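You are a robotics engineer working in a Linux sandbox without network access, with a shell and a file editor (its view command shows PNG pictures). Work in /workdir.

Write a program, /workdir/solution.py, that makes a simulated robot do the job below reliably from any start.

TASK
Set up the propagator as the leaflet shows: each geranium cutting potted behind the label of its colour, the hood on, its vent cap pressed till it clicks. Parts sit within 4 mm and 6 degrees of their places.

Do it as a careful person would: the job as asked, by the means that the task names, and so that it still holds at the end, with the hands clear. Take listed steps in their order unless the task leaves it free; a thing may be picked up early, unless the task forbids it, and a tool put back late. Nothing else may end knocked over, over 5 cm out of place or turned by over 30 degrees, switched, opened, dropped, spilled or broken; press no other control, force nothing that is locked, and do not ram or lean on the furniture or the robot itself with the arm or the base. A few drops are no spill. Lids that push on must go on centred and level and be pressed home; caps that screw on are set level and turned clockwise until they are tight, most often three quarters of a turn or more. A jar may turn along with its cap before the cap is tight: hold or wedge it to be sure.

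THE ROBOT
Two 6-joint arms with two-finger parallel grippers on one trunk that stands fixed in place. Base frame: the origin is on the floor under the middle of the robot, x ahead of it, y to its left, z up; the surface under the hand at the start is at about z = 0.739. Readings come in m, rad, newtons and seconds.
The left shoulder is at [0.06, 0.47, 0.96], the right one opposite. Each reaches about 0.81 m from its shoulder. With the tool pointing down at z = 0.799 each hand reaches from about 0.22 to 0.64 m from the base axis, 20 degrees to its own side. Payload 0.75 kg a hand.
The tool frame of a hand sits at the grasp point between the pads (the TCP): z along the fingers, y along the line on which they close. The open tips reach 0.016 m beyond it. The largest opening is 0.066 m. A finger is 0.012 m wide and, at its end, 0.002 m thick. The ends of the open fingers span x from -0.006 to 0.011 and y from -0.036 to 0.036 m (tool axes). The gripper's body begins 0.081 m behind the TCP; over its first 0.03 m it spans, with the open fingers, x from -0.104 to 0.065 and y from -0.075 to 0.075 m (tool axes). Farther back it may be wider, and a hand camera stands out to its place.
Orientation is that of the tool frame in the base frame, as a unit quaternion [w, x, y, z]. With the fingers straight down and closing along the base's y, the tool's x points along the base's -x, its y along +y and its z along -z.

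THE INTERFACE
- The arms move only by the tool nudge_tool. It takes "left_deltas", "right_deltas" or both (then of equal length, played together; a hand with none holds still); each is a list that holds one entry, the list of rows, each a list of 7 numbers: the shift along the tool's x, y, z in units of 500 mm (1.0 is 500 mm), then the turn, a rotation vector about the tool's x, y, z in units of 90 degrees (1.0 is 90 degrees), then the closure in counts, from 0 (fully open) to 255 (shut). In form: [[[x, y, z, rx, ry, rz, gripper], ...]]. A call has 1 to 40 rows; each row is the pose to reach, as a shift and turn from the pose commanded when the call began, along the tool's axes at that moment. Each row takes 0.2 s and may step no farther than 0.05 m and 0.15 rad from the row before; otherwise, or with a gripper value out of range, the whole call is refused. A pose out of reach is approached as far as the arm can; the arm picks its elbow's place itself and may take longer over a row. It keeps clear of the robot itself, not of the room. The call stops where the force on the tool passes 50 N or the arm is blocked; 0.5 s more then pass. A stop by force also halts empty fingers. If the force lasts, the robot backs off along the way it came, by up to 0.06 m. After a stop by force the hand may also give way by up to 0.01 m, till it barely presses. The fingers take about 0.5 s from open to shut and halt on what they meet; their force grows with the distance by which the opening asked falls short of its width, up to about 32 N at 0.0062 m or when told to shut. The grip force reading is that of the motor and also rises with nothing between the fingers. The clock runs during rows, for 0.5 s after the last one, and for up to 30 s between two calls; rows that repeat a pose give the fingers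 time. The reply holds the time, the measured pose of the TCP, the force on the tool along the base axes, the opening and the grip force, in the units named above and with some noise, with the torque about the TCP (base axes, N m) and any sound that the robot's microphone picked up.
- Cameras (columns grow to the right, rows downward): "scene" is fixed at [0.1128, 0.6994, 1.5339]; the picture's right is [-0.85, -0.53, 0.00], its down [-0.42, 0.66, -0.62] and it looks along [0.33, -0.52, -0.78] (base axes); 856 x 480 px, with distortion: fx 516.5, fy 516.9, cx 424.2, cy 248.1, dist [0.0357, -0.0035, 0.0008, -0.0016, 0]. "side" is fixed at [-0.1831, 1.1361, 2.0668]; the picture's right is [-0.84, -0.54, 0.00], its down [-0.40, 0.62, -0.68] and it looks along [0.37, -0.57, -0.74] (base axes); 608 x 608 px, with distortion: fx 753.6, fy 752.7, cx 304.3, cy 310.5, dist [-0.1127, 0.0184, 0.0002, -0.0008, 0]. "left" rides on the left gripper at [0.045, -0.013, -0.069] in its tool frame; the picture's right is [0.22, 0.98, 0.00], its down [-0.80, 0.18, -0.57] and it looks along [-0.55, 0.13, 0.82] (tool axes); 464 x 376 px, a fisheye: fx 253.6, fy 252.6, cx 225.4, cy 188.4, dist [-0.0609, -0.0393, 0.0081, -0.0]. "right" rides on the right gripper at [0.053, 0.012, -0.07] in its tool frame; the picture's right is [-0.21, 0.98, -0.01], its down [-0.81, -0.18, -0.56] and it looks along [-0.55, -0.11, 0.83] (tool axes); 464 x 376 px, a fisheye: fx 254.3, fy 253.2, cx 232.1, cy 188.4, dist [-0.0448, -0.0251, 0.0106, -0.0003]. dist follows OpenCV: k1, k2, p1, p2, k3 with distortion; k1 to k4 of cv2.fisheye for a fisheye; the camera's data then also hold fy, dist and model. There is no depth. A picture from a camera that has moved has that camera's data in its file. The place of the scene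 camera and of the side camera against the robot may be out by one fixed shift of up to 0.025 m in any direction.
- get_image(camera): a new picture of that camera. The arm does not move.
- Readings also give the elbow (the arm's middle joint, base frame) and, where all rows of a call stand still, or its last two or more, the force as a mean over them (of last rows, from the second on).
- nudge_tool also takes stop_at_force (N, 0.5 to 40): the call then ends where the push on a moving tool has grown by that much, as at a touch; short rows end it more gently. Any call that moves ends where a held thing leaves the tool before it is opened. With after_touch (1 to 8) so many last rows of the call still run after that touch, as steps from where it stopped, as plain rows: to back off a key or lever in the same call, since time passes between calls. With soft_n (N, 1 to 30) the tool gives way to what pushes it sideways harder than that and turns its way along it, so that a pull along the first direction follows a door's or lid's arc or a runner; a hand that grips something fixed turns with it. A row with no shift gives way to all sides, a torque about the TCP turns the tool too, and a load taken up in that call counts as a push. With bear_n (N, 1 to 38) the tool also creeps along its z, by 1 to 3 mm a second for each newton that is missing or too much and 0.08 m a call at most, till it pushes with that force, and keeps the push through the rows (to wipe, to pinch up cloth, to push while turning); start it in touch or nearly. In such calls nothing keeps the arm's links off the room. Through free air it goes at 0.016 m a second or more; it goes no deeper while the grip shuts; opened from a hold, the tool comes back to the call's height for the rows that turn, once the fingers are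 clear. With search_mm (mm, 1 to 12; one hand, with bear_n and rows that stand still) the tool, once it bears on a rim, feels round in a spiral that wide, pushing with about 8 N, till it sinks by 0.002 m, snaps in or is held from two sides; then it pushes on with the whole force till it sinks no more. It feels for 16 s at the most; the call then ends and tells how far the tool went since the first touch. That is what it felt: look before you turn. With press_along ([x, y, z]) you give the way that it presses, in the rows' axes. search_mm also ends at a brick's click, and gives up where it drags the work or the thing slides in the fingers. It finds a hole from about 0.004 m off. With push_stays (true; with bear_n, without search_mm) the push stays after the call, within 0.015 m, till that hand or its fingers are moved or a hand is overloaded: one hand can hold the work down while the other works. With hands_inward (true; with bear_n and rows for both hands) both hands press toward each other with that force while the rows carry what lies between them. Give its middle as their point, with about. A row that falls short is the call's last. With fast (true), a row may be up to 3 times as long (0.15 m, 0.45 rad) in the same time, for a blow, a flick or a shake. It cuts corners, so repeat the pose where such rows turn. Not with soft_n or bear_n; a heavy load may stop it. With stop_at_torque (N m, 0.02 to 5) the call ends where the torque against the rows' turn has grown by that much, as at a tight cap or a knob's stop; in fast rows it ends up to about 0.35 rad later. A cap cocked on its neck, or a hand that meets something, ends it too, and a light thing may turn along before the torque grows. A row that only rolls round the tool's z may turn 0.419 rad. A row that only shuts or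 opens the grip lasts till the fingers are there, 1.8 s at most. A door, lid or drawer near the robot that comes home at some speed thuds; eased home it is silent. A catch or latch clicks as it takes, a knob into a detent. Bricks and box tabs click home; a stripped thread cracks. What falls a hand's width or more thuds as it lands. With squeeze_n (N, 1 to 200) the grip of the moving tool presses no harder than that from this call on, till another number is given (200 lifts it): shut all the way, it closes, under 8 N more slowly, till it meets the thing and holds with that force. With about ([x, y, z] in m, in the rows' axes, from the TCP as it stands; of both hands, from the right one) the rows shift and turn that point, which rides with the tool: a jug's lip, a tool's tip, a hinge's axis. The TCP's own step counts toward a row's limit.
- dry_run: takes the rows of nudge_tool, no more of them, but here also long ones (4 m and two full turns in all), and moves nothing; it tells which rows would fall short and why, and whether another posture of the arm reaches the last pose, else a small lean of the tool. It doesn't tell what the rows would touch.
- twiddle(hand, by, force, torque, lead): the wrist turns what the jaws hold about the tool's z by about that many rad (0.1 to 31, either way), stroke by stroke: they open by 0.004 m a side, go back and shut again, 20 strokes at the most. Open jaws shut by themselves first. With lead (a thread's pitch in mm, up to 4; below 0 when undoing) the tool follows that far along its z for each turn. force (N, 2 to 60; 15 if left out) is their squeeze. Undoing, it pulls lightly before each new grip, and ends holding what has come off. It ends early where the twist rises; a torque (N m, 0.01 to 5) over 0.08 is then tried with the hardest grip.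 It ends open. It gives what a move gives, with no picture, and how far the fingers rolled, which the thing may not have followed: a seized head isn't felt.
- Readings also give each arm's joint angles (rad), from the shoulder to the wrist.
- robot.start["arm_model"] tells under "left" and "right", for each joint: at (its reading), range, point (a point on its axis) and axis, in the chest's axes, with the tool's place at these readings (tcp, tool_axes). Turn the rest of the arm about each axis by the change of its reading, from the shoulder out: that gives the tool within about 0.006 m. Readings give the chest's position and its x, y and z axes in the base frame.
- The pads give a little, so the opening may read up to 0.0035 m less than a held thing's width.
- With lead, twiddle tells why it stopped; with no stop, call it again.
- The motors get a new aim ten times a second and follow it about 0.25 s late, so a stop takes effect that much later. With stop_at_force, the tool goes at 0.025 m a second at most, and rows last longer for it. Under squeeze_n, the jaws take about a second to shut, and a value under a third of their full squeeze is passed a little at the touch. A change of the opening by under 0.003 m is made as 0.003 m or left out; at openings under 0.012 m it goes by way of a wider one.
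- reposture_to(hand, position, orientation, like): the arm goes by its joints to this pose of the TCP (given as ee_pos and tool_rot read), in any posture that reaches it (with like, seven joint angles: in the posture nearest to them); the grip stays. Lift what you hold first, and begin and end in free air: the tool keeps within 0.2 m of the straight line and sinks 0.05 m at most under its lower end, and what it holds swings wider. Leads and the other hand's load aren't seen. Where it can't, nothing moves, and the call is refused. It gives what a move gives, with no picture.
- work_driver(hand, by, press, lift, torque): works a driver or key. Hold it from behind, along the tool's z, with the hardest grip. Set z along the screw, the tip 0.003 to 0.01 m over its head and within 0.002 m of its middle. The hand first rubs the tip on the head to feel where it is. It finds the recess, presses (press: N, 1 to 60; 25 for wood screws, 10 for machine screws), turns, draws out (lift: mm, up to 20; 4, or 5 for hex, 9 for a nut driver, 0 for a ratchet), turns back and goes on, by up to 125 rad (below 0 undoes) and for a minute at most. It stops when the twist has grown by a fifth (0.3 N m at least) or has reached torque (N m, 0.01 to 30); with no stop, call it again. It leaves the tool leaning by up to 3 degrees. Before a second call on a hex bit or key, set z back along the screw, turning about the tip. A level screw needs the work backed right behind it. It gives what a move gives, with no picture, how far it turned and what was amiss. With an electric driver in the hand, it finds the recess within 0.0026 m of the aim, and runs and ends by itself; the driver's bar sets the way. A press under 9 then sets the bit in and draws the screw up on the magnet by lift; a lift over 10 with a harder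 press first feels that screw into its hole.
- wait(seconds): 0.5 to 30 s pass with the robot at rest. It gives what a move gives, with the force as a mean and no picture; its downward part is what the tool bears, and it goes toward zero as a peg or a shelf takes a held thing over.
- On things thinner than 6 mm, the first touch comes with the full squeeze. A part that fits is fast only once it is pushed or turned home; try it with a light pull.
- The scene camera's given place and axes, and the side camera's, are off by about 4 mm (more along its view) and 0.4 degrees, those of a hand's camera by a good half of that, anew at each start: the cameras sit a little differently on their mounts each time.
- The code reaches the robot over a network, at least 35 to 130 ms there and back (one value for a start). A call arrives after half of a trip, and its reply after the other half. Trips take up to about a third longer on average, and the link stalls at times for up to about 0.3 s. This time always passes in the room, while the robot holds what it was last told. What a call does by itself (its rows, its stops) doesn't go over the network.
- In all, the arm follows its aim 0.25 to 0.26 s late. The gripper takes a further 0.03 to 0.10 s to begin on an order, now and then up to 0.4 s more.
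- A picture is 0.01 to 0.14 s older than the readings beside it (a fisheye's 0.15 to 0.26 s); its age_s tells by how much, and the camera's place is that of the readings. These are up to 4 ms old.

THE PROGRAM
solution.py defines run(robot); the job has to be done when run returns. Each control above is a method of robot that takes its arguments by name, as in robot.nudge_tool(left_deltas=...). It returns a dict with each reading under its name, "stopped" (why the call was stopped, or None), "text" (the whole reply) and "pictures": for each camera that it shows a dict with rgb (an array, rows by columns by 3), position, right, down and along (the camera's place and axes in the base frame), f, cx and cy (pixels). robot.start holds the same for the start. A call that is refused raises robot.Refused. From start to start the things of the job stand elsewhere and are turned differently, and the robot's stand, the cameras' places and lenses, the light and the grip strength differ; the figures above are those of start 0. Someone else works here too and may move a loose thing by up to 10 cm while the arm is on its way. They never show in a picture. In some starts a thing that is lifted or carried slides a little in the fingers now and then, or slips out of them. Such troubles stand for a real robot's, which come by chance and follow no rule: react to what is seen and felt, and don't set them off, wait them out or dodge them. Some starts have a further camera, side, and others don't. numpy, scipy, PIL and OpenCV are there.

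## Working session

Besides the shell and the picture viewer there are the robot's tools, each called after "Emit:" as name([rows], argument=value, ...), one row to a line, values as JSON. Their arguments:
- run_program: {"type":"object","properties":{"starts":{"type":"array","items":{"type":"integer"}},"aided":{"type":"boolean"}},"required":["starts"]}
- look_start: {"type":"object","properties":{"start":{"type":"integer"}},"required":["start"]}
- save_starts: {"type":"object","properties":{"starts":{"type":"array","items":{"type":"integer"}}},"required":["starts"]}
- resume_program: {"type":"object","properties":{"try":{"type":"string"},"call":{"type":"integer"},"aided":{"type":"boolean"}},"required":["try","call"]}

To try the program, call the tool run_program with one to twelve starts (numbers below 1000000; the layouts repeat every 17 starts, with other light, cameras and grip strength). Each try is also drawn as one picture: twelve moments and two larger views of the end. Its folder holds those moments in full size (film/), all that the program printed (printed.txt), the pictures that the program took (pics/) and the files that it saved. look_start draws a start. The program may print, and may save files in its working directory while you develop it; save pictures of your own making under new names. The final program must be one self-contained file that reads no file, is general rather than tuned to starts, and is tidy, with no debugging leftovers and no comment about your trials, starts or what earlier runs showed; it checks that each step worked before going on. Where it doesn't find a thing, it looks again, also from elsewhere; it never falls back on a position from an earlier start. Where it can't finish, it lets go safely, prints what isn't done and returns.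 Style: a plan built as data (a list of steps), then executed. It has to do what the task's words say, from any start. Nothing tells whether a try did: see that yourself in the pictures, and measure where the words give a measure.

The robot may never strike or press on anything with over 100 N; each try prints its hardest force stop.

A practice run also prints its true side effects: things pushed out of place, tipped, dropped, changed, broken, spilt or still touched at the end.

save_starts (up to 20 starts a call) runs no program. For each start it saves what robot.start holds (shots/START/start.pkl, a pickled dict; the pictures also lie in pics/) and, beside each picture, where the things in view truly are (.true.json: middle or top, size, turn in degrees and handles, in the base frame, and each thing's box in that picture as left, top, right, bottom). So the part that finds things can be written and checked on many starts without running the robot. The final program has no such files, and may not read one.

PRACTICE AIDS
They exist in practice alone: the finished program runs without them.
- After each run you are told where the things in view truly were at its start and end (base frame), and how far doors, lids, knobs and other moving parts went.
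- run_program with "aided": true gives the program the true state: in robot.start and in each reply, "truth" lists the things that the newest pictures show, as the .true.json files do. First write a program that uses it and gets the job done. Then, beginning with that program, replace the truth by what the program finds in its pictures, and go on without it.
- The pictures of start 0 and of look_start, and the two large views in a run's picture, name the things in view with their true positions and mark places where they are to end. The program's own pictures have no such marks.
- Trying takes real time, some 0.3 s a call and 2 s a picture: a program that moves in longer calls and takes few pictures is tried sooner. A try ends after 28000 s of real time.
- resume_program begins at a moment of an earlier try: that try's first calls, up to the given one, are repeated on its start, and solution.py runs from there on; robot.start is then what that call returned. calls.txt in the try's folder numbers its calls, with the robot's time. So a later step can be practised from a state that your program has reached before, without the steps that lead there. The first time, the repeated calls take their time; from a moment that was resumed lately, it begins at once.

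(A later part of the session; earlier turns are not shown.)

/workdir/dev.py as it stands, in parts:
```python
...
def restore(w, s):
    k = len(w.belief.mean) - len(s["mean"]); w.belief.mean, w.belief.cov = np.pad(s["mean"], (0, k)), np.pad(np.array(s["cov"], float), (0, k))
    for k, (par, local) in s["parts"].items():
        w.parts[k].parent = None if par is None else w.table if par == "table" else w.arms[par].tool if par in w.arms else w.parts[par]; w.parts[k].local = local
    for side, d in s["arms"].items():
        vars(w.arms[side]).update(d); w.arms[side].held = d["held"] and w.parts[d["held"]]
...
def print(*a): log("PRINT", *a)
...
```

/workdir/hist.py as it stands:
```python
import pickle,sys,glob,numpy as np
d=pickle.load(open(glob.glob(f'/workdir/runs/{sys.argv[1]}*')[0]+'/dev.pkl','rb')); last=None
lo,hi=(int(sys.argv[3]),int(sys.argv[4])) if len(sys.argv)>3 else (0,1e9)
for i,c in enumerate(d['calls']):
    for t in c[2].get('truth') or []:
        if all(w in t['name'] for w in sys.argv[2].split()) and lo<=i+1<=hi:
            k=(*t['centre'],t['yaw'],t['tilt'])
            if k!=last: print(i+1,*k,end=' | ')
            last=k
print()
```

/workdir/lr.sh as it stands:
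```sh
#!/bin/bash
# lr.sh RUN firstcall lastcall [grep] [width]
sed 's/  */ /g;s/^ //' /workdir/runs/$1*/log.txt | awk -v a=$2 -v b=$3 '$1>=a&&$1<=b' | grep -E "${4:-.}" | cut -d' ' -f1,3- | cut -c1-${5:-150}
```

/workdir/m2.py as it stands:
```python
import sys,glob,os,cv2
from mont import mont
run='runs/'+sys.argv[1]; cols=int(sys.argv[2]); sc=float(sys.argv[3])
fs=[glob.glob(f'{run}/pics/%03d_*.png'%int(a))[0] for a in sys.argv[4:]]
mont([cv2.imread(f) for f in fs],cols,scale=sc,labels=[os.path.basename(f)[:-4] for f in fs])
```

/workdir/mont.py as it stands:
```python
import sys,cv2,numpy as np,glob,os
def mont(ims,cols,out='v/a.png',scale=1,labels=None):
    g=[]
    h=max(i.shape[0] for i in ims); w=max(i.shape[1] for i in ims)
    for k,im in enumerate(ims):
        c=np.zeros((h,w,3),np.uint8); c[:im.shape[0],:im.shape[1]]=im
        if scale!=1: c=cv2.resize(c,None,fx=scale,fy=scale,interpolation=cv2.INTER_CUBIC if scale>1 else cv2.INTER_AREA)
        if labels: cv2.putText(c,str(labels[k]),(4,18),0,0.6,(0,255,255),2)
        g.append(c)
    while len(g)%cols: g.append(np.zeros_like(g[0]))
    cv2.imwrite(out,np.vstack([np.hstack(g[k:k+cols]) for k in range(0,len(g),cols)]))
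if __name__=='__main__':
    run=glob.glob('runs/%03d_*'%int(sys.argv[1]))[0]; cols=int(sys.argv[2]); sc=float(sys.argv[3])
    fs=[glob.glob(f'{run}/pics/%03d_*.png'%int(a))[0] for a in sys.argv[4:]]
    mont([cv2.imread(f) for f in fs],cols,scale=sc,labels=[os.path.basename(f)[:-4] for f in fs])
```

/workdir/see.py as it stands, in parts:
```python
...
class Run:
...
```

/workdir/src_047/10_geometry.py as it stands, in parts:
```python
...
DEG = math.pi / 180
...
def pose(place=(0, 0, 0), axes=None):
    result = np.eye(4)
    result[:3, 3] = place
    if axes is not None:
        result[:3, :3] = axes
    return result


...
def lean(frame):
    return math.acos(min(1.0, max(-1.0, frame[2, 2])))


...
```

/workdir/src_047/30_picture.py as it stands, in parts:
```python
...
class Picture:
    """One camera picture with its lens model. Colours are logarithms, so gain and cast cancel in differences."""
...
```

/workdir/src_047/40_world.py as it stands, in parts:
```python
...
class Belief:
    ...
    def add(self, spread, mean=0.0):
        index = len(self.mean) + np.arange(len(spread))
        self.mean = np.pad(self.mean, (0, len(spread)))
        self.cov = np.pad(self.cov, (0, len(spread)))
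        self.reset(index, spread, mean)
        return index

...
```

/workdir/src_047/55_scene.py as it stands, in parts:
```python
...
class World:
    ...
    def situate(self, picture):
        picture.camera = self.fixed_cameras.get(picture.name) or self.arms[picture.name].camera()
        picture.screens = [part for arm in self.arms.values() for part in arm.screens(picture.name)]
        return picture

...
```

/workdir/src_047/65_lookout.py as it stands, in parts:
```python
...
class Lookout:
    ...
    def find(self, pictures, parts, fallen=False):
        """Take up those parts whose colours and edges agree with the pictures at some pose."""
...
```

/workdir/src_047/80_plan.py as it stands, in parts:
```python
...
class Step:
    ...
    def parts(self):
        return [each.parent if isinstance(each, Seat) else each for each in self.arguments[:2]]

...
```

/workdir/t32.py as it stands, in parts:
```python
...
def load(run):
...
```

```bash
cd /workdir && bash lr.sh 048_start216 378 440 . 140 | grep -v "^[0-9]* move l .*F \[.* -[0-9.]*\]$"
```

```text
379 look#100 l base n5 0.97 err[ 2.1 -1.7 1.2] yaw-0 tilt 0/0
379 COLOUR red cutting 1.00
379 SHOWS red cutting True -1.00
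379 COLOUR purple cutting 0.22
379 SHOWS purple cutting False -1.00
379 COLOUR purple label 0.22
379 SHOWS purple label False -1.00
381 look#101 l base n8 0.87 err[ 2.2 -1.4 1.2] yaw0 tilt 0/0
381 COLOUR purple cutting 1.00
381 SHOWS purple cutting True -1.00
381 SHOWS purple label True 0.90
381 SEAT grid True [ 0.1 -0.1 0.8] 0 err[ 2.1 -0.5 2.2] yaw0 tilt 0/0
381 SEAT grid True [ 0.1 -0.1 0.8] 0 err[ 2.1 -0.5 2.2] yaw0 tilt 0/0
381 SEAT purple pot True [-0.1 0.3 0.5] 1 err[ 2.9 -1.4 2.5] yaw0 tilt 1/0
381 SEAT purple pot True [-0.1 0.3 0.5] 1 err[ 2.9 -1.4 2.5] yaw0 tilt 1/0
381 SEAT pink pot True [-0.9 1. 0.3] 2 err[ 3.4 -0.9 2.3] yaw0 tilt 2/0
381 SEAT pink pot True [-0.9 1. 0.3] 2 err[ 3.4 -0.9 2.3] yaw0 tilt 2/0
381 SEAT white pot True [-0.6 0.9 0. ] 1 err[ 2.6 -0.9 2.2] yaw0 tilt 1/0
381 SEAT white pot True [-0.6 0.9 0. ] 1 err[ 2.6 -0.9 2.2] yaw0 tilt 1/0
381 SEAT red pot True [-0.7 0.5 0. ] 0 err[ 1.7 -0.7 2.3] yaw0 tilt 0/0
381 SEAT red pot True [-0.7 0.5 0. ] 0 err[ 1.7 -0.7 2.3] yaw0 tilt 0/0
381 SEAT red cutting True [0. 0. 0.] 0 err[1.4 2.2 3.1] yaw0 tilt 0/0
381 SEAT red cutting True [0. 0. 0.] 0 err[1.4 2.2 3.1] yaw0 tilt 0/0
381 SEAT white cutting True [0. 0. 0.] 1 err[4. 1.1 3. ] yaw0 tilt 1/0
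381 SEAT white cutting True [0. 0. 0.] 1 err[4. 1.1 3. ] yaw0 tilt 1/0
381 SEAT pink cutting True [0. 0. 0.] 2 err[ 1.7 -2. 3.1] yaw0 tilt 2/0
381 SEAT pink cutting True [0. 0. 0.] 2 err[ 1.7 -2. 3.1] yaw0 tilt 2/0
381 SEAT purple cutting True [ 0. 0. -0.] 1 err[ 1.4 -2.2 3.3] yaw0 tilt 1/0
381 SEAT purple cutting True [ 0. 0. -0.] 1 err[ 1.4 -2.2 3.3] yaw0 tilt 1/0
381 SEAT white label True [-0.7 -0.6 -0.4] 0 err[ 1.9 -0.5 1.5] yaw0 tilt 0/0
381 SEAT white label True [-0.7 -0.6 -0.4] 0 err[ 1.9 -0.5 1.5] yaw0 tilt 0/0
381 SEAT red label True [-0.3 -0.1 -0.5] 0 err[ 2.2 -0.7 1.5] yaw1 tilt 0/0
381 SEAT red label True [-0.3 -0.1 -0.5] 0 err[ 2.2 -0.7 1.5] yaw1 tilt 0/0
381 SEAT pink label True [-0.6 0.5 1. ] 1 err[ 2.5 -0.9 2.8] yaw0 tilt 1/0
381 SEAT pink label True [-0.6 0.5 1. ] 1 err[ 2.5 -0.9 2.8] yaw0 tilt 1/0
381 SEAT purple label True [ 1.3 0.5 -0.2] 1 err[ 3.4 -0.5 1.4] yaw1 tilt 1/0
381 SEAT purple label True [ 1.3 0.5 -0.2] 1 err[ 3.4 -0.5 1.4] yaw1 tilt 1/0
381 === CHECKPOINT seat hood
381 ROUTE hood 2.9 ('left', 21, 0.0, False) 0s
383 look#102 l hood n1 0.67 err[ 2.4 -1.7 0.7] yaw1 tilt 0/0
386 look#103 l hood n1 0.59 err[ 2.7 -2. 0.6] yaw1 tilt 0/0
387 move l [632.2 316. 119.3] miss [ 0.2 1.3 -2.4 -0. 0.2 0.1] F [-8.8 3.1 1. ]
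388 look#104 l hood n1 0.55 err[ 2.5 -1.9 0.6] yaw1 tilt 0/0
389 move l [636.7 316.1 107.2] miss [-1.3 0.1 -1. -0. 0.4 -0.1] F [-10.9 2.6 1. ]
390 move l [639.9 316.1 98.8] miss [ 1.3 0.5 1.4 0.1 -0.1 -0.1] F [-8.5 2.6 1.8]
391 shut gap 47.4
393 look#105 l hood n1 0.54 err[ 1.9 -1.2 2. ] yaw0 tilt 1/1
396 move l [466.2 282.5 178.8] miss [ 1.2 -3.9 4.1 -0.2 -0.4 -0.6] F [ 0.4 -1.7 2.7]
397 look#106 l base n8 0.70 red label:0.0 err[ 2.4 -1.9 1.2] yaw-0 tilt 0/0
397 look#106 l hood n1 0.68 err[ 0.9 -1.5 1.4] yaw1 tilt 1/0
398 move l [470. 284.1 157.1] miss [0.6 1.4 0.4 0.1 0. 0.3] F [ 2.2 -0.2 2.1]
399 move l [469. 282.8 149.3] miss [ 0.8 0.1 -0.6 0.1 0. 0.3] F [ 1.5 -0.4 2.1]
402 move l [478.6 278.2 140.8] miss [-1.5 -0.3 3.6 0.1 -0.5 -0.3] F [-9.9 2.4 6.5]
403 move l [468.4 279.8 135.2] miss [ 1.6 -1.5 7.2 -0.1 -0.6 -0.4] F [ 6.4 -4.6 1.4]
404 move l [465.6 280.9 134.6] miss [ 4.7 -2.3 6.5 -0.1 -1.1 -0.4] F [ 6.8 -4.1 8.5]
404 INSERT hood True [3.5 6.1 3.4]
408 look#107 l base n9 0.70 red label:0.0 err[ 1.7 -0.9 1.2] yaw1 tilt 0/0
408 SHOWS hood True 0.69
408 SEAT hood False [-3.3 0.9 1.3] 2 err[ 2. -1.6 -0.8] yaw1 tilt 2/1
408 SEAT hood False [-3.3 0.9 1.3] 2 err[ 2. -1.6 -0.8] yaw1 tilt 2/1
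408 ROUTE hood 0.1 ('left', 0, 0.0, False) 0s
410 look#108 l hood n1 0.66 err[ 0.6 -1.6 1. ] yaw0 tilt 1/1
413 look#109 l hood n1 0.48 err[ 1.1 -1.8 1. ] yaw0 tilt 1/1
414 move l [466.7 276.6 161.9] miss [ 1.6 -0.6 1.7 -0.1 -0.2 -0. ] F [ 2.1 -1. 3.9]
415 look#110 l hood n1 0.54 err[ 1.1 -1.5 1.2] yaw0 tilt 1/1
416 move l [466.5 277.4 149.1] miss [-1.1 0. 0.2 0. 0.1 -0.1] F [ 1.4 -1.2 3.5]
417 move l [466.4 277.6 140.1] miss [-0.6 -0.4 0.3 -0.1 -0.1 0. ] F [ 1.9 -0.7 3.8]
418 shut gap 47.4
419 TEXT nudge_tool stopped in row 10 (left hand): the held thing left the tool; the commanded pose is now the measured one
419 PRINT seat hood: the left arm was stopped: stopped in row 10 (left hand): the held thing left the tool; the commanded pose is now the me
423 move l [310. 670.1 252.3] miss [ 0.5 0.8 1.4 0.2 -0.3 -0.2] F [6.7 4.4 1.4]
430 move l [402.3 203.6 205.8] miss [ 0.9 0.8 0.5 -0.2 0.2 -0.3] F [ 8.8 -5. 0.6]
431 FIND hood NONE of 0.17+0.18 0.12+0.18 0.12+0.19 0.12+0.14 0.12+0.23 0.12+0.14 0.12+0.16 0.11+0.05
432 move l [318.3 486.8 205.8] miss [ 0.9 0.6 2. 0.2 -0.3 0.3] F [7.5 0.4 2.2]
436 move l [319.7 311.2 205.8] miss [ 0.7 0.9 1.7 -0.3 0.2 0. ] F [ 7.3 -3.3 1.5]
437 FIND hood NONE of 0.18+0.07 0.18+0.06 0.18+0.05 0.15+0.04 0.15+0.12 0.15+0.13 0.14+0.03 0.14+0.08
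```

```bash
cd /workdir && python hist.py 048_start217 "vent cap" | head; bash lr.sh 048_start217 160 544 "ROUTE (cap|hood)|CHECKPOINT.*(cap|hood)|PRINT|FIND" 140
```

```text
1 0.666 -0.158 0.755 43.0 0 | 490 0.693 -0.103 0.755 43.0 0 | 491 0.693 -0.102 0.755 43.0 0 | 492 0.706 -0.076 0.755 43.0 0 | 
166 === CHECKPOINT stage hood
166 ROUTE hood 39.5 ('left', 55, 0.0, False) 4s
224 PRINT seat white cutting: the fingers missed the white cutting
236 FIND white cutting 0.89+1.00 err[ 5.5 -8.2 1.2] yaw0 tilt 0/0 of 0.89+1.00
448 === CHECKPOINT stage cap
448 ROUTE cap 17.9 ('right', 40, 0.0, False) 3s
452 === CHECKPOINT seat hood
452 ROUTE hood 39.2 ('left', 55, 0.0, False) 5s
483 === CHECKPOINT inspect hood
485 === CHECKPOINT seat cap
485 ROUTE cap 12.9 ('right', 45, 0.0, False) 0s
491 ROUTE cap 15.8 ('right', 45, 0.0, False) 2s
494 ROUTE cap inf None 3s
494 PRINT seat cap: no hand can get at the cap
503 FIND cap 0.86+0.97 err[ 5. -5.3 1.2] yaw0 tilt 0/0 of 0.86+0.97
503 ROUTE cap inf None 3s
503 PRINT seat cap: no hand can get at the cap
513 FIND cap 0.84+0.96 err[ 4.6 -4.8 1.3] yaw0 tilt 0/0 of 0.84+0.96
513 ROUTE cap inf None 3s
513 PRINT seat cap: no hand can get at the cap
523 FIND cap 0.80+0.97 err[ 4.9 -5.1 1.3] yaw0 tilt 0/0 of 0.80+0.97
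523 ROUTE cap inf None 3s
523 PRINT seat cap: no hand can get at the cap
533 FIND cap 0.86+0.97 err[ 5.7 -3.8 1.3] yaw0 tilt 0/0 of 0.86+0.97
533 ROUTE cap inf None 3s
533 PRINT seat cap: no hand can get at the cap
543 FIND cap 0.84+0.98 err[ 6.3 -4. 1.3] yaw0 tilt 0/0 of 0.84+0.98
543 ROUTE cap inf None 3s
543 PRINT seat cap: no hand can get at the cap
544 PRINT Not done: seat cap, press cap
```

```bash
cd /workdir && python hist.py 048_start216 "clear hood" | tr '|' '\n' | tail -8; ls runs/048_start216/pics/*.png | sed 's/.*\///; s/.png//' | tr '\n' ' ' | cut -c 1000-1300; cat src/60_survey.py
```

```text
 399 0.461 0.286 0.851 -94.0 5 
 400 0.46 0.279 0.85 -93.0 5 
 401 0.462 0.279 0.85 -93.0 4 
 402 0.469 0.28 0.847 -94.0 4 
 403 0.465 0.28 0.844 -94.0 1 
 404 0.465 0.28 0.843 -94.0 1 
 419 0.465 0.281 0.847 -93.0 0 
 
454_left 456_left 459_left 462_left 471_scene 472_side 474_left 476_left 478_left 480_left 482_left 484_left 487_left 489_left 491_left 494_scene 495_side 497_left 499_left 501_left 503_left 505_left 507_left 510_left 512_left 514_left 517_scene 518_side 520_left 522_left 524_left 526_left 528_left 5
# ---------------------------------------------------------------- finding things by their colours

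# Ranges of hue (degrees), chroma and brightness, all taken against the grey of the table.
ANY = (-999, 999)
SHADES = {
    "clay": ((9, 29), (0.45, 9), ANY),
    "red": ((-14, 19), (0.6, 9), ANY),
    "pink": ((-55, -9), (0.3, 0.78), ANY),
    "purple": ((-115, -58), (0.22, 9), ANY),
    "white": (ANY, (-1, 0.25), (0.35, 9)),
    "yellow": ((42, 70), (0.3, 9), (0, 9)),
    "green": ((108, 183), (0.1, 9), (-9, 0.1)),
    "wood": ((22, 52), (0.22, 0.62), (-9, 0.2)),
    "dark": (ANY, (-1, 0.6), (-9, -0.5)),
    "pale": (ANY, (-1, 0.18), (0.15, 9)),
    "clear": (ANY, (-1, 0.3), (0.1, 9)),
    "glint": (ANY, (-1, 0.25), (0.5, 9)),
}
SOFTNESS = (7, 0.08, 0.4)
CELL = 3 * MM
MAP_CORNER, MAP_CELLS = np.array([0.17, -0.5]), (230, 460)
CONVINCING = 0.22


def swatches_of(part, place):
    """What only glints while it stands shows its whole white face when it lies."""
    return [("white" if shade == "glint" and not is_upright(place) else shade, *samples)
            for shade, *samples in part.shape.swatches]


class View:
    """A picture made ready for looking up colours at points in the room."""

    def __init__(self, world, picture):
        self.picture, self.camera = picture, picture.camera.pose
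        rows, columns = picture.rgb.shape[:2]
        pixels = np.stack(np.meshgrid(np.arange(0, columns, 4), np.arange(0, rows, 4)), -1)
        self.rays = picture.rays(pixels) @ self.camera[:3, :3].T
        self.depth = np.full(pixels.shape[:2], np.inf)
        self.hide(picture.screens, 6)
        spots = np.stack(np.meshgrid(np.arange(0.3, 0.7, 0.01), np.arange(-0.2, 0.6, 0.01), world.table.pose[2, 3]), -1)
        pixels, seen = self.locate(spots.reshape(-1, 3))
        greys = lookup(picture.plain, pixels[seen]) if seen.sum() > 100 else picture.plain[picture.usable > 0]
        grey = np.median(greys, 0)
        colour = np.log(((picture.plain - 16) / np.maximum(grey - 16, 1) + 0.125) / 1.125)
        warm, green = colour @ [1, -0.5, -0.5], colour @ [0, 0.866, -0.866]
        hue = (np.degrees(np.arctan2(green, warm)) + 150) % 360 - 150
        self.features = np.float32([hue, np.hypot(warm, green), colour.mean(2)])

    def hide(self, placed, margin):
        hits = first_hits(placed, self.camera[:3, 3], self.rays.reshape(-1, 3), margin)[0]
        self.depth = np.minimum(self.depth, hits.reshape(self.depth.shape))

    def locate(self, points):
        """Pixels of points, and whether nothing known hides them."""
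        local = moved(inverse(self.camera), points)
        pixels = self.picture.project(local)
        columns, rows = np.clip(np.round(pixels / 4), 0, np.array(self.depth.shape[::-1]) - 1).astype(int).T
        return pixels, (self.depth[rows, columns] > np.linalg.norm(local, axis=-1)) & self.picture.shows(pixels)

    def likeness(self, shade):
        """How much each pixel has a shade, 0 to 1. White outshines the table nearby; a glint is a thin bright line."""
        hue, chroma, brightness = self.features
        if shade == "white":
            weight = np.exp(-(brightness / 0.25) ** 2 - (chroma / 0.15) ** 2)
            level = cv2.GaussianBlur(weight * brightness, (0, 0), 16) / (cv2.GaussianBlur(weight, (0, 0), 16) + 0.01)
            brightness = 2.5 * (brightness - level)
        if shade == "glint":
            widened = cv2.dilate(brightness, np.ones((3, 3)))
            brightness = 5 * cv2.morphologyEx(widened, cv2.MORPH_TOPHAT, np.ones((11, 11)))
        result = 1
        for feature, (low, high), soft in zip((hue, chroma, brightness), SHADES[shade], SOFTNESS):
            result = result * np.clip(np.minimum(feature - low, high - feature) / soft + 0.5, 0, 1)
        return cv2.dilate(result.astype(np.float32), np.ones((3, 3)), iterations=int(shade in LEAFLET_ORDER))


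class Survey:
    """Slides a part's swatches over maps that tell, level by level, where the pictures agree on a shade."""

    def __init__(self, world, pictures, known):
        self.world = world
        self.views = [View(world, picture) for picture in pictures]
        self.allow_for(known)

    def allow_for(self, parts):
        self.likeness, self.layers = {}, {}
        for view in self.views:
            view.hide([(part.shape, part.model) for part in parts], 1.5)

    def evidence(self, shade, points):
        if shade not in self.likeness:
            self.likeness[shade] = [view.likeness(shade) for view in self.views]
        total = count = 0
        for view, likeness in zip(self.views, self.likeness[shade]):
            pixels, seen = view.locate(points)
            seen &= points[:, 2] > self.world.table.pose[2, 3] - CELL
            total, count = total + lookup(likeness, pixels) * seen, count + seen
        return total / np.maximum(count, min(len(self.views), 2.5)), count > 0

    def layer(self, shade, level):
        if (shade, level) not in self.layers:
            cells = np.indices(MAP_CELLS).reshape(2, -1).T * CELL + MAP_CORNER
            points = np.c_[cells, np.full(len(cells), self.world.table.pose[2, 3] + level * 2 * CELL)]
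            evidence, _ = self.evidence(shade, points)
            self.layers[shade, level] = np.pad(evidence.reshape(MAP_CELLS).astype(np.float32), 80)
        return self.layers[shade, level]

    def _mean_map(self, shade, points):
        total = 0
        for x, y, level in np.round(points / [CELL, CELL, 2 * CELL]).astype(int) + [80, 80, 0]:
            total = total + self.layer(shade, level)[x:x + MAP_CELLS[0], y:y + MAP_CELLS[1]]
        return total / len(points)

    def search(self, part, rests, near, radius):
        """Scores and likely poses of a part that rests in one of these ways, expected within a radius of a point."""
        world, places = self.world, []
        score, which = np.full(MAP_CELLS, -1.0), np.zeros(MAP_CELLS, int)
        for rest in rests:
            period = 2 * math.pi / (part.kind.turns if abs(rest[2, 2]) > 0.99 else 1)
            centred = pose((rest[:3, 3] - moved(rest, part.shape.middle * MM) * [1, 1, 0]) * world.size, rest[:3, :3])
            for yaw in np.arange(0, period, min(15 * DEG, 9 / part.shape.radius)):
                places.append(turn(Z * yaw) @ centred)
                here = np.min([self._mean_map(shade, moved(places[-1], inside[:, :3] * MM * world.size))
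                               - self._mean_map(shade, moved(places[-1], outside[:, :3] * MM * world.size))
                               for shade, inside, outside in swatches_of(part, rest)], 0)
                which[here > score] = len(places) - 1
                score = np.maximum(score, here)
        cells = np.moveaxis(np.indices(MAP_CELLS), 0, 2) * CELL + MAP_CORNER
        score -= np.maximum(0, np.linalg.norm(cells - near[:2], axis=2) - radius) * 2
        found = []
        for _ in range(8):
            peak = np.unravel_index(score.argmax(), score.shape)
            found.append((score[peak], world.table.pose @ pose([*cells[peak], 0]) @ places[which[peak]]))
            score[np.linalg.norm(cells - cells[peak], axis=2) < 18 * MM] = -1
        return found

    def score(self, part):
        """How well the pictures show a part's first shade where the part is believed to be."""
        swatches, scores = swatches_of(part, part.pose), []
        for shade, *samples in swatches:
            if shade == swatches[0][0]:
                (inside, seen), (outside, _) = (self.evidence(shade, moved(part.model, each[:, :3]))
                                                for each in samples)
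                scores += [inside[seen].mean() - outside.mean()] if seen.any() else []
        return min(scores, default=CONVINCING)

    def is_reversed(self, label):
        """Whether the word that belongs on a label's upper half shows on what is taken for its lower half."""
        halves = [corners_of(range(-4, 5), [0], range(bottom, bottom + 19)) for bottom in (7, 37)]
        unrest = np.zeros(2)
        for view in self.views:
            sights = [view.locate(moved(label.model, half)) for half in halves]
            if all(seen.all() for _, seen in sights):
                unrest += [lookup(view.picture.plain, pixels).std(0).sum() for pixels, _ in sights]
        return unrest[0] > unrest[1]

    def has_vent_at_other_end(self, hood):
        """Whether more pictures show a dark hole in a bright collar opposite to where the vent is taken to be."""
        votes = 0.0
        for view, end in itertools.product(self.views, (-1, 1)):
            rings = [circle(radius, 98, 16, (end * VENT, 0))[:, :3] for radius in (6, 15.5)]
            sights = [view.locate(moved(hood.model, ring)) for ring in rings]
            if all(seen.all() for _, seen in sights):
                hole, collar = (lookup(view.picture.colour, pixels).mean(1) for pixels, _ in sights)
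                votes -= end * np.clip(np.percentile(collar - hole, 15) / 0.04, 0, 1)
        return votes > 0.7
```

```bash
cd /workdir && ls runs/048_start216/pics/*.png | sed 's/.*\///; s/.png//' | tr '\n' ' ' | cut -c 940-1060; python m2.py 048_start216 3 0.9 454 456 462 474 476 478 480 482 484
```

```text
_left 426_left 428_left 431_left 433_left 438_left 443_left 454_left 456_left 459_left 462_left 471_scene 472_side 474_le
```

View /workdir/v/a.png

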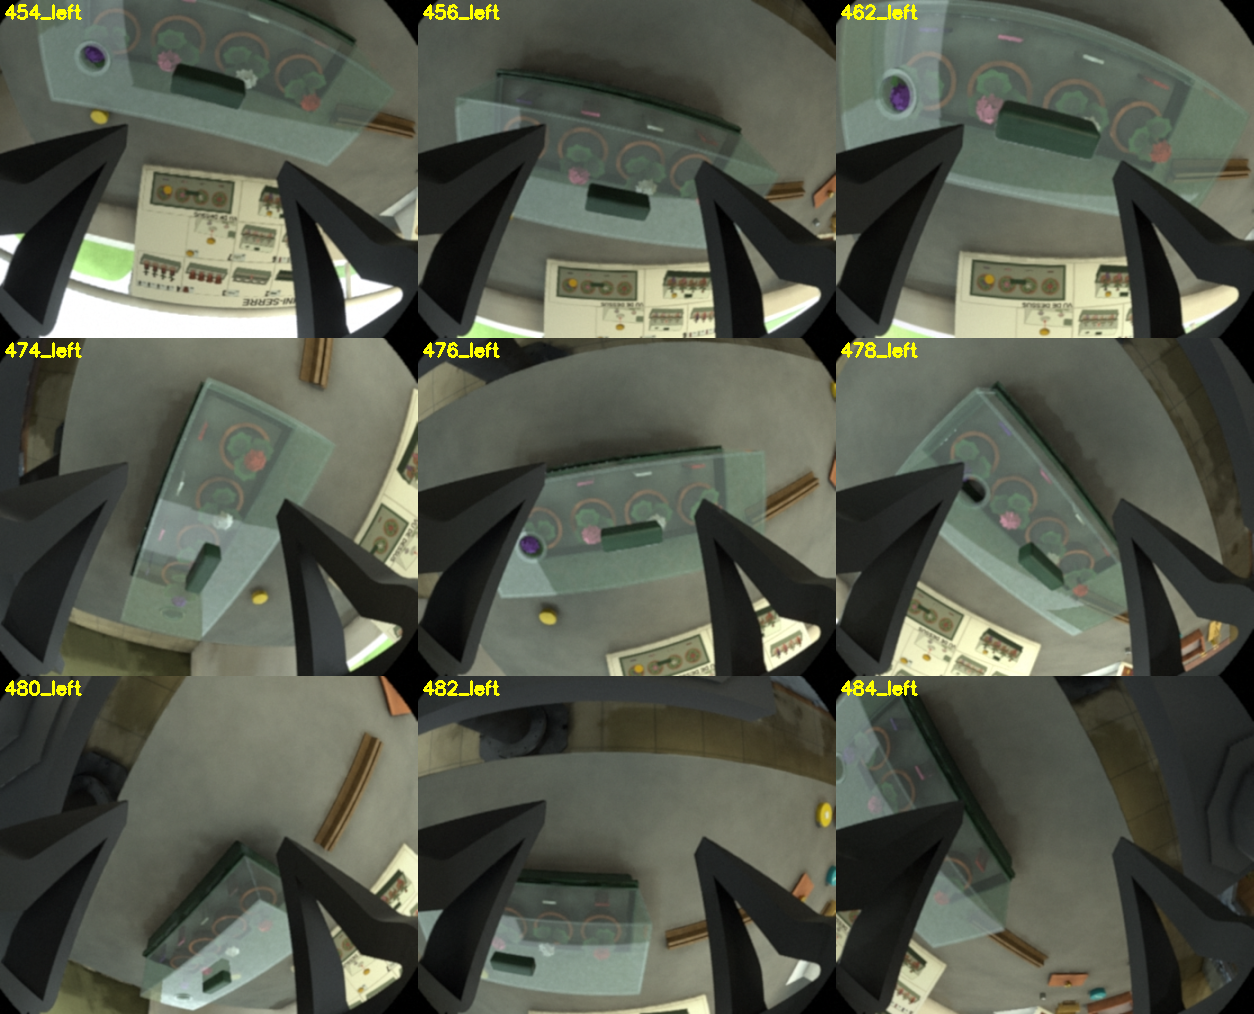

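```bash
cd /workdir
cat hist.py off.py; python - <<'E'
import pickle,numpy as np
d=pickle.load(open('/workdir/runs/048_start210/dev.pkl','rb'))
for n,(name,kw,r) in enumerate(d['calls'],1):
    if 283<=n<=306 and r.get('truth'):
        T={t['name']:t for t in r['truth']}
        if 'red plant label' in T and 'pot grid' in T:
            l,g=T['red plant label'],T['pot grid']
            if n==283: print(l,g)
            a=np.radians(g['yaw']); R=np.array([[np.cos(a),np.sin(a),0],[-np.sin(a),np.cos(a),0],[0,0,1]])
            print(n,name[:3],(R@(np.array(l['centre'])-g['centre'])*1000-[-102,-37,0]).round(1),l['yaw'],l.get('tilt'),np.round(np.array(g['centre'])*1000,1),g['yaw'],r.get('left_finger_gap'),r.get('left_finger_force'))
E
```

```text
import pickle,sys,glob,numpy as np
d=pickle.load(open(glob.glob(f'/workdir/runs/{sys.argv[1]}*')[0]+'/dev.pkl','rb')); last=None
lo,hi=(int(sys.argv[3]),int(sys.argv[4])) if len(sys.argv)>3 else (0,1e9)
for i,c in enumerate(d['calls']):
    for t in c[2].get('truth') or []:
        if all(w in t['name'] for w in sys.argv[2].split()) and lo<=i+1<=hi:
            k=(*t['centre'],t['yaw'],t['tilt'])
            if k!=last: print(i+1,*k,end=' | ')
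            last=k
print()
import pickle,json,sys,glob,time,os
os.environ.setdefault('OMP_NUM_THREADS','1'); os.environ.setdefault('OPENBLAS_NUM_THREADS','1')
for f in sorted(glob.glob('/workdir/src/*.py')): exec(compile(open(f).read(),f,'exec'))
from mont import mont
np.set_printoptions(precision=3,suppress=True,linewidth=200)
def footT(t):
    T=turn(Z*t['yaw']*DEG); T[:3,3]=[*t['centre'][:2],t['foot_top_z'][0]]; return T
def draw(fit,z=2,found=False):
    im=cv2.resize(fit.picture.rgb[:,:,::-1],None,fx=z,fy=z,interpolation=cv2.INTER_CUBIC)
    im=(255*(im/255.)**0.8).astype(np.uint8)
    for e,px,_ in fit._project():
        w=getattr(e,'weight',e.share)/e.share
        for p,ww in zip(px,w): cv2.circle(im,tuple(int(round(v)) for v in ((p+.5)*z-.5)*8),9,(0,255,0) if ww>0.25 else (0,0,255),-1,cv2.LINE_AA,3)
    return im
{'name': 'red plant label', 'centre': [0.41, 0.369, 0.811], 'size': [0.018, 0.003, 0.061], 'yaw': -75.0, 'tilt': 12, 'foot_top_z': [0.779, 0.843]} {'name': 'pot grid', 'centre': [0.468, 0.285, 0.768], 'size': [0.278, 0.101, 0.008], 'yaw': -75.0, 'tilt': 0, 'foot_top_z': [0.764, 0.772]}
283 nud [ 5.9  2.7 43. ] -75.0 12 [468. 285. 768.] -75.0 0.0019 33.2
284 get [ 5.9  2.7 43. ] -75.0 12 [468. 285. 768.] -75.0 None None
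285 nud [ 7.1  3.4 35. ] -76.0 12 [468. 285. 768.] -75.0 0.0019 32.5
286 nud [ 8.   3.2 35. ] -76.0 13 [468. 285. 768.] -75.0 0.0019 33.3
287 nud [ 6.8  2.5 35. ] -76.0 13 [468. 285. 768.] -75.0 0.0019 32.2
288 nud [ 6.8  2.5 35. ] -76.0 13 [468. 285. 768.] -75.0 0.0019 33.1
289 nud [ 6.6  1.5 35. ] -76.0 13 [468. 285. 768.] -75.0 0.0019 32.8
290 nud [ 6.6  1.5 35. ] -76.0 13 [468. 286. 768.] -75.0 0.0019 33.3
291 nud [ 6.6  1.5 35. ] -76.0 13 [468. 286. 768.] -75.0 0.0019 33.3
292 nud [ 6.6  1.5 35. ] -76.0 13 [468. 286. 768.] -75.0 0.0019 32.7
293 nud [ 6.6  1.5 35. ] -76.0 13 [468. 286. 768.] -75.0 0.0019 33.1
294 nud [ 6.6  1.5 35. ] -75.0 13 [468. 286. 768.] -75.0 0.0019 32.7
295 nud [ 5.1 -0.2 32. ] -76.0 13 [467. 285. 768.] -75.0 0.0019 33.1
296 nud [ 6.3  0.5 31. ] -76.0 15 [466. 285. 768.] -75.0 0.0019 32.9
297 nud [ 8.2  0.  30. ] -75.0 20 [467. 285. 768.] -75.0 0.0019 32.8
298 nud [ 7.5  1.2 31. ] -75.0 17 [467. 285. 768.] -75.0 0.0019 33.4
299 nud [ 3.3  0.8 33. ] -76.0 9 [468. 285. 768.] -76.0 0.0019 33.0
300 nud [ 3.3  0.8 33. ] -76.0 8 [468. 285. 768.] -76.0 0.0019 32.9
301 nud [ 4.5  1.5 32. ] -76.0 10 [468. 286. 768.] -76.0 0.0021 32.9
302 nud [-1.3 -1.1 69. ] -76.0 11 [468. 286. 768.] -76.0 0.0019 32.7
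303 get [-1.3 -1.1 69. ] -76.0 11 [468. 286. 768.] -76.0 None None
304 nud [ 4.3  0.6 43. ] -76.0 24 [468. 286. 768.] -76.0 0.0019 32.8
305 get [ 4.3  0.6 43. ] -76.0 24 [468. 286. 768.] -76.0 None None
306 nud [ 5.3  0.3 35. ] -76.0 25 [468. 286. 768.] -76.0 0.0019 33.1
```

```bash
cd /workdir && cat see.py devlib.py; cat src/30_picture.py | sed -n 1,80p; sed -n 55,102p src/40_world.py; nproc; free -g | head -2
```

```text
from off import *
_s=open('/workdir/dev.py').read(); exec(_s[_s.index('def six('):_s.index('SNAPS = {}')])
class Run:
    def __init__(s,run):
        s.dir=sorted(glob.glob(f'/workdir/runs/{run}*'),key=len)[0]; s.d=pickle.load(open(s.dir+'/dev.pkl','rb')); s.start=s.d['start']; s.w=World(s)
        s.files=sorted((f for f in glob.glob(s.dir+'/pics/*.png') if not os.path.basename(f).startswith('000')),key=lambda f:int(os.path.basename(f).split('_')[0]))
        s.truths=[c[2].get('truth') for c in s.d['calls'] if c[0]=='get_image']
    def pic(s,n,after=False):
        cam,a,b=s.d['snaps'][n]; f=s.files[n-1]; assert cam in f,(f,cam); j=json.load(open(f[:-4]+'.json')); j['rgb']=cv2.imread(f)[:,:,::-1].copy()
        restore(s.w,{**b,'cov':a['cov']} if after and b else a); return s.w.situate(Picture(cam,j))
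if __name__=='__main__':
    r=Run(sys.argv[1]); ims=[]
    for a in sys.argv[4:]:
        raw=a.endswith('r'); p=r.pic(int(a.rstrip('r')),True); f=Fit(r.w,p,[] if raw else r.w.known())
        for e,px,_ in f._project(): fo,c=e.locate(px,2); e.weight=e.share*(c>0)*(np.linalg.norm(fo-px,axis=1)<1.2)
        ims.append(draw(f,float(sys.argv[3])))
    mont(ims,int(sys.argv[2]),labels=sys.argv[4:])
import numpy as np, pickle, time
from scipy.spatial.transform import Rotation as Rot
def q2R(q): return Rot.from_quat([q[1],q[2],q[3],q[0]]).as_matrix()
DOWN=np.diag([-1.,1,-1])
def down(yaw=0,pitch=0,roll=0):
    return Rot.from_euler('z',yaw,degrees=True).as_matrix()@DOWN@Rot.from_euler('yx',[pitch,roll],degrees=True).as_matrix()
class Dev:
    def __init__(s,robot):
        s.r=robot; s.last=robot.start; s.log=[('start',None,robot.start)]
        s.cmd={h:(np.array(s.last[h+'_ee_pos']),q2R(s.last[h+'_tool_rot'])) for h in('left','right')}
        s.grip={'left':0,'right':0}
    def rec(s,kind,info,r):
        s.last=r; s.log.append((kind,info,r)); return r
    def move(s,h,p,R=None,grip=None,step=0.03,hold=0,quiet=False,**kw):
        p0,R0=s.cmd[h]; p=np.array(p,float); R=R0 if R is None else R
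        if grip is not None: s.grip[h]=grip
        d=R0.T@(p-p0); w=Rot.from_matrix(R0.T@R).as_rotvec()
        n=int(max(1,np.ceil(np.linalg.norm(d)/step),np.ceil(np.linalg.norm(w)/0.13)))
        n=min(n,40-hold)
        rows=[[*(d*k/n/0.5),*(w*k/n/(np.pi/2)),s.grip[h]] for k in range(1,n+1)]
        rows+= [rows[-1]]*hold
        t=time.time()
        r=s.r.nudge_tool(**{h+'_deltas':[[[float(x) for x in row] for row in rows]]},**kw)
        s.cmd[h]=(p,R)
        s.rec('move',(h,p,R,s.grip[h],kw),r)
        e=Rot.from_matrix(q2R(r[h+'_tool_rot'])@R.T).as_rotvec()
        if not quiet: print(len(s.log)-1,h,'cmd',p.round(4),'err',((np.array(r[h+'_ee_pos'])-p)*1000).round(1),np.degrees(e).round(1),'F',r[h+'_ft_force'],'gap',r[h+'_finger_gap'],r[h+'_finger_force'],'t',r['t'],r['stopped'] or '',list(r.get('pictures') or []),'%.1f'%(time.time()-t))
        return r
    def pic(s,c):
        return s.rec('pic',c,s.r.get_image(camera=c))
    def save(s): pickle.dump(s.log,open('log.pkl','wb'))
# ---------------------------------------------------------------- pictures

class Picture:
    """One camera picture with its lens model. Colours are logarithms, so gain and cast cancel in differences."""

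    def __init__(self, name, data):
        self.name = name
        self.rgb = np.asarray(data["rgb"])
        self.focal = np.array([data["f"], data.get("fy", data["f"])], float)
        self.centre = np.array([data["cx"], data["cy"]], float)
        self.dist = np.r_[data.get("dist", []), np.zeros(5)][:5]
        self.fisheye = data.get("model") == "fisheye"
        left, _, right = np.linalg.svd(np.array([data["right"], data["down"], data["along"]], float).T)
        self.told = pose(data["position"], left @ right)
        self.plain = cv2.GaussianBlur(self.rgb.astype(np.float32), (0, 0), 0.6) + 16
        self.colour = np.log(self.plain)
        self.blurred = {}
        self.angles = np.linspace(0, 1.45 if self.fisheye else 0.9, 300)
        self.radii = np.maximum.accumulate(self._radius(self.angles))
        self.usable = self._usable_area()
        self.camera, self.screens = None, []

    def _radius(self, angle):
        k = self.dist
        if self.fisheye:
            square = angle * angle
            return angle * (1 + square * (k[0] + square * (k[1] + square * (k[2] + square * k[3]))))
        slope = np.tan(np.minimum(angle, 0.9))
        square = slope * slope
        return slope * (1 + square * (k[0] + square * (k[1] + square * k[4])))

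    def _usable_area(self):
        rows, columns = self.rgb.shape[:2]
        area = np.zeros((rows, columns), np.float32)
        area[3:-3, 3:-3] = 1
        if self.fisheye:
            v, u = np.mgrid[:rows, :columns]
            ring = np.hypot(u - self.centre[0], v - self.centre[1]).astype(int)
            lit = np.bincount(ring.ravel(), self.rgb.max(2).ravel() > 14) / np.maximum(1, np.bincount(ring.ravel()))
            area[ring > np.flatnonzero(lit > 0.5).max() - 7] = 0
        return area

    def project(self, points):
        """Pixels of points given in the camera's frame."""
        sideways = np.hypot(points[..., 0], points[..., 1]) + 1e-9
        angle = np.arctan2(sideways, points[..., 2])
        radius = np.where(angle < self.angles[-1], self._radius(angle), 9.0)
        flat = points[..., :2] * (radius / sideways)[..., None]
        if not self.fisheye:
            skew = self.dist[[3, 2]]
            flat = flat * (1 + 2 * flat @ skew)[..., None] + (radius * radius)[..., None] * skew
        return flat * self.focal + self.centre

    def rays(self, pixels):
        """Unit directions, in the camera's frame, that pixels look along."""
        flat = (np.asarray(pixels, float) - self.centre) / self.focal
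        if not self.fisheye:
            skew = self.dist[[3, 2]]
            flat = flat * (1 - 2 * flat @ skew)[..., None] - (flat * flat).sum(-1)[..., None] * skew
        angle = np.interp(np.linalg.norm(flat, axis=-1), self.radii, self.angles)[..., None]
        return np.concatenate([unit(flat) * np.sin(angle), np.cos(angle)], -1)

    def smooth(self, blur):
        if blur not in self.blurred:
            self.blurred[blur] = cv2.GaussianBlur(self.colour, (0, 0), blur) if blur else self.colour
        return self.blurred[blur]

    def shows(self, pixels):
        return lookup(self.usable, pixels) > 0.99


def lookup(image, pixels):
    """Interpolated values of an image at an array of pixels."""
    flat = np.asarray(pixels, np.float32).reshape(-1, 2)
    padded = np.zeros((len(flat) // 1024 + 1, 1024, 2), np.float32)
    padded.reshape(-1, 2)[:len(flat)] = flat
    values = cv2.remap(image, padded, None, cv2.INTER_LINEAR, borderMode=cv2.BORDER_REPLICATE)
    return values.reshape(-1, *image.shape[2:])[:len(flat)].reshape(np.shape(pixels)[:-1] + image.shape[2:])


        changes.append((function(nudged) - value) / 1e-6)
    return value, np.array(changes)


class Thing:
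    """A shape that rides on a parent: the table, another thing or a hand."""

    def __init__(self, world, name, shape, scaled=True):
        self.world, self.belief = world, world.belief
        self.name, self.shape, self.scaled = name, shape, scaled
        self.own = self.belief.add(np.zeros(6))
        self.parent = None
        self.local = np.eye(4)

    def put(self, parent, local, uncertainty):
        """Place the thing on a parent. On another thing, local is given for a kit of the nominal size."""
        self.parent, self.local = parent, local
        self.belief.reset(self.own, uncertainty)

    @property
    def index(self):
        return np.unique(np.r_[self.parent.index, self.own, self.world.size_index])

    def at(self, state):
        local = self.local.copy()
        if isinstance(self.parent, Thing):
            local[:3, 3] *= state[self.world.size_index]
        return self.parent.at(state) @ local @ twist(state[self.own])

    def model_at(self, state):
        """From the shape's mm to the base frame."""
        model = self.at(state)
        model[:3, :3] *= MM * (state[self.world.size_index] if self.scaled else 1)
        return model

    @property
    def pose(self):
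        return self.at(self.belief.mean)

    @property
    def model(self):
        return self.model_at(self.belief.mean)

    @property
    def middle(self):
        return moved(self.model, self.shape.middle)


2
               total        used        free      shared  buff/cache   available
Mem:               3           0           3           0           0           3
```

```bash
cd /workdir && cat > t44.py <<'E'
# collect held-label pictures (small cache)
from see import *
out=[]
for run in sorted(glob.glob('runs/04[468]_*')+glob.glob('runs/032_*')+glob.glob('runs/029_*')):
    try: r=Run(run[5:])
    except Exception as e: print(run,e); continue
    for n,(cam,a,b) in r.d['snaps'].items():
        h=a['arms'].get(cam,{}).get('held')
        if h and 'label' in h and b:
            t=[t for t in r.truths[n-1] or [] if t['name']==h.replace(' ',' plant ')]
            if t: out.append(dict(run=run[5:],n=n,cam=cam,a=a,b=b,file=r.files[n-1],name=h,truth=t[0]))
    st=r.start; st['pictures']={k:{**v} for k,v in st['pictures'].items()}
    pickle.dump(st,open(f'/tmp/start_{run[5:]}.pkl','wb'))
pickle.dump(out,open('/tmp/held.pkl','wb')); print(len(out))
E
python t44.py; ls -la /tmp/held.pkl
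cat > held.py <<'E'
from see import *
H=pickle.load(open('/tmp/held.pkl','rb')); W={}
def load(h,after=True):
    if h['run'] not in W:
        class R: start=pickle.load(open(f"/tmp/start_{h['run']}.pkl",'rb'))
        W.clear(); W[h['run']]=World(R)
    w=W[h['run']]; f=h['file']; j=json.load(open(f[:-4]+'.json')); j['rgb']=cv2.imread(f)[:,:,::-1].copy()
    restore(w,{**h['b'],'cov':h['a']['cov']} if after else h['a']); return w,w.situate(Picture(h['cam'],j)),w.parts[h['name']]
E
cat > t45.py <<'E'
from held import *
ims=[];seen=set();L=[]
for h in H:
    if 'white' in h['name'] and h['run'] not in seen and h['truth']['tilt']>8:
        seen.add(h['run']); im=cv2.imread(h['file']); ims.append(im[20:190,210:290]); L.append(h['run'][9:])
mont(ims[:36],12,scale=1.4,labels=L)
E
python t45.py
```

```text
694
-rw-r--r-- 1 agent agent 108424521 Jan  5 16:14 /tmp/held.pkl
```

View /workdir/v/a.png

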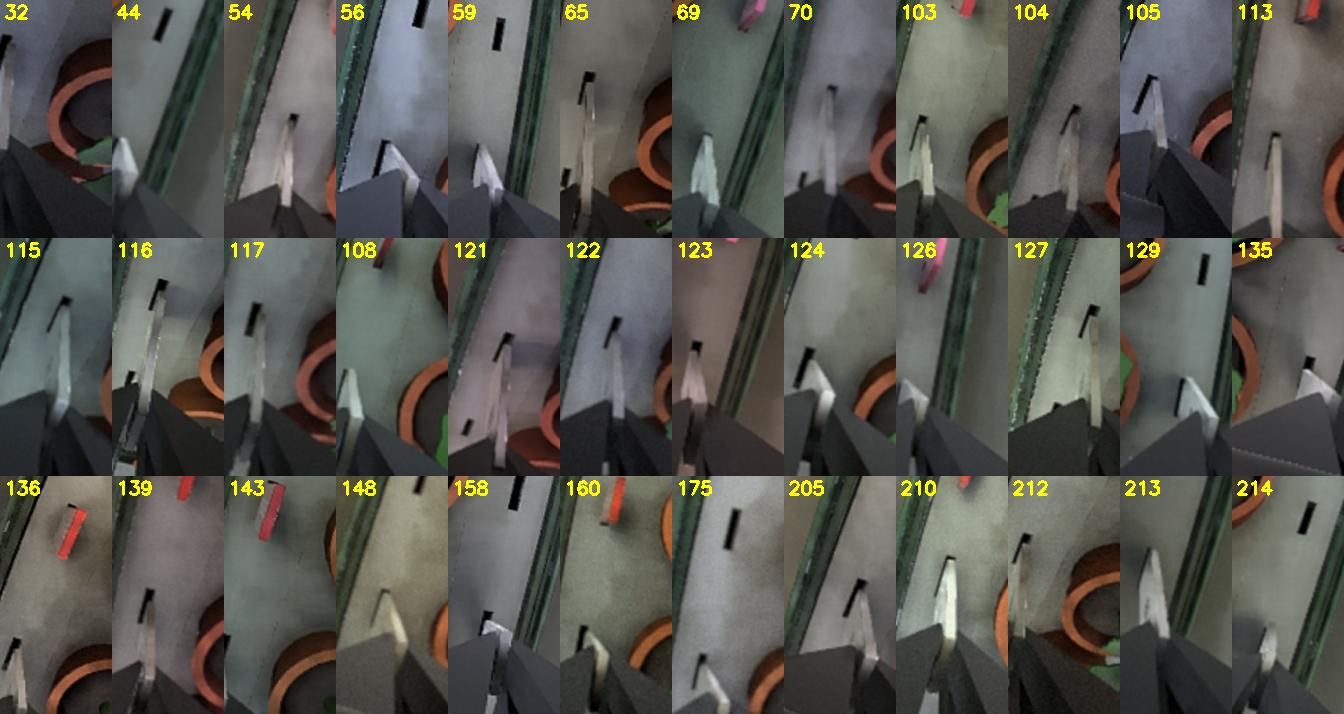

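```bash
cd /workdir && cat > t46.py <<'E'
from held import *
import collections
G=collections.OrderedDict()
for h in H:
    w,p,part=load(h)
    G.setdefault((h['run'],h['name']),[]).append((round(lean(part.pose)/DEG),h['truth']['tilt'], round(math.degrees(math.atan2(*( -part.pose[:3,2]@part.parent.pose[:3,:3])[[0,2]])))))
e=[]
for k,v in G.items():
    first=[x for x in v if x[0]>7][:1]
    if first: e.append((first[0][1]-first[0][0],first[0][2]))
    if max(abs(a-b) for a,b,_ in v)>2: print(k[0],k[1][:3],'pitch',v[0][2],' '.join('%d/%d'%x[:2] for x in v))
e=np.array(e); print(collections.Counter(e[:,0])); print(np.histogram(e[:,1],np.arange(-35,60,7)))
E
python t46.py
```

```text
029_start54 whi pitch 3 4/0 1/4 9/8 10/8 10/9
032_start105 whi pitch -3 3/0 2/3 10/10 10/10 10/10
044_start108 red pitch 0 0/0 0/0 13/12 7/2 5/5 13/13
048_start210 red pitch 1 1/1 0/1 13/12 2/11 13/24 2/18 13/29 12/28 1/18 12/30 13/30 2/25 14/36 14/35 2/38 14/49
Counter({np.int64(0): 111, np.int64(-1): 31, np.int64(1): 11, np.int64(2): 2, np.int64(-2): 1})
(array([ 1,  7, 33, 21, 30, 23, 18,  8,  7,  8,  0,  0,  0]), array([-35, -28, -21, -14,  -7,   0,   7,  14,  21,  28,  35,  42,  49,  56]))
```

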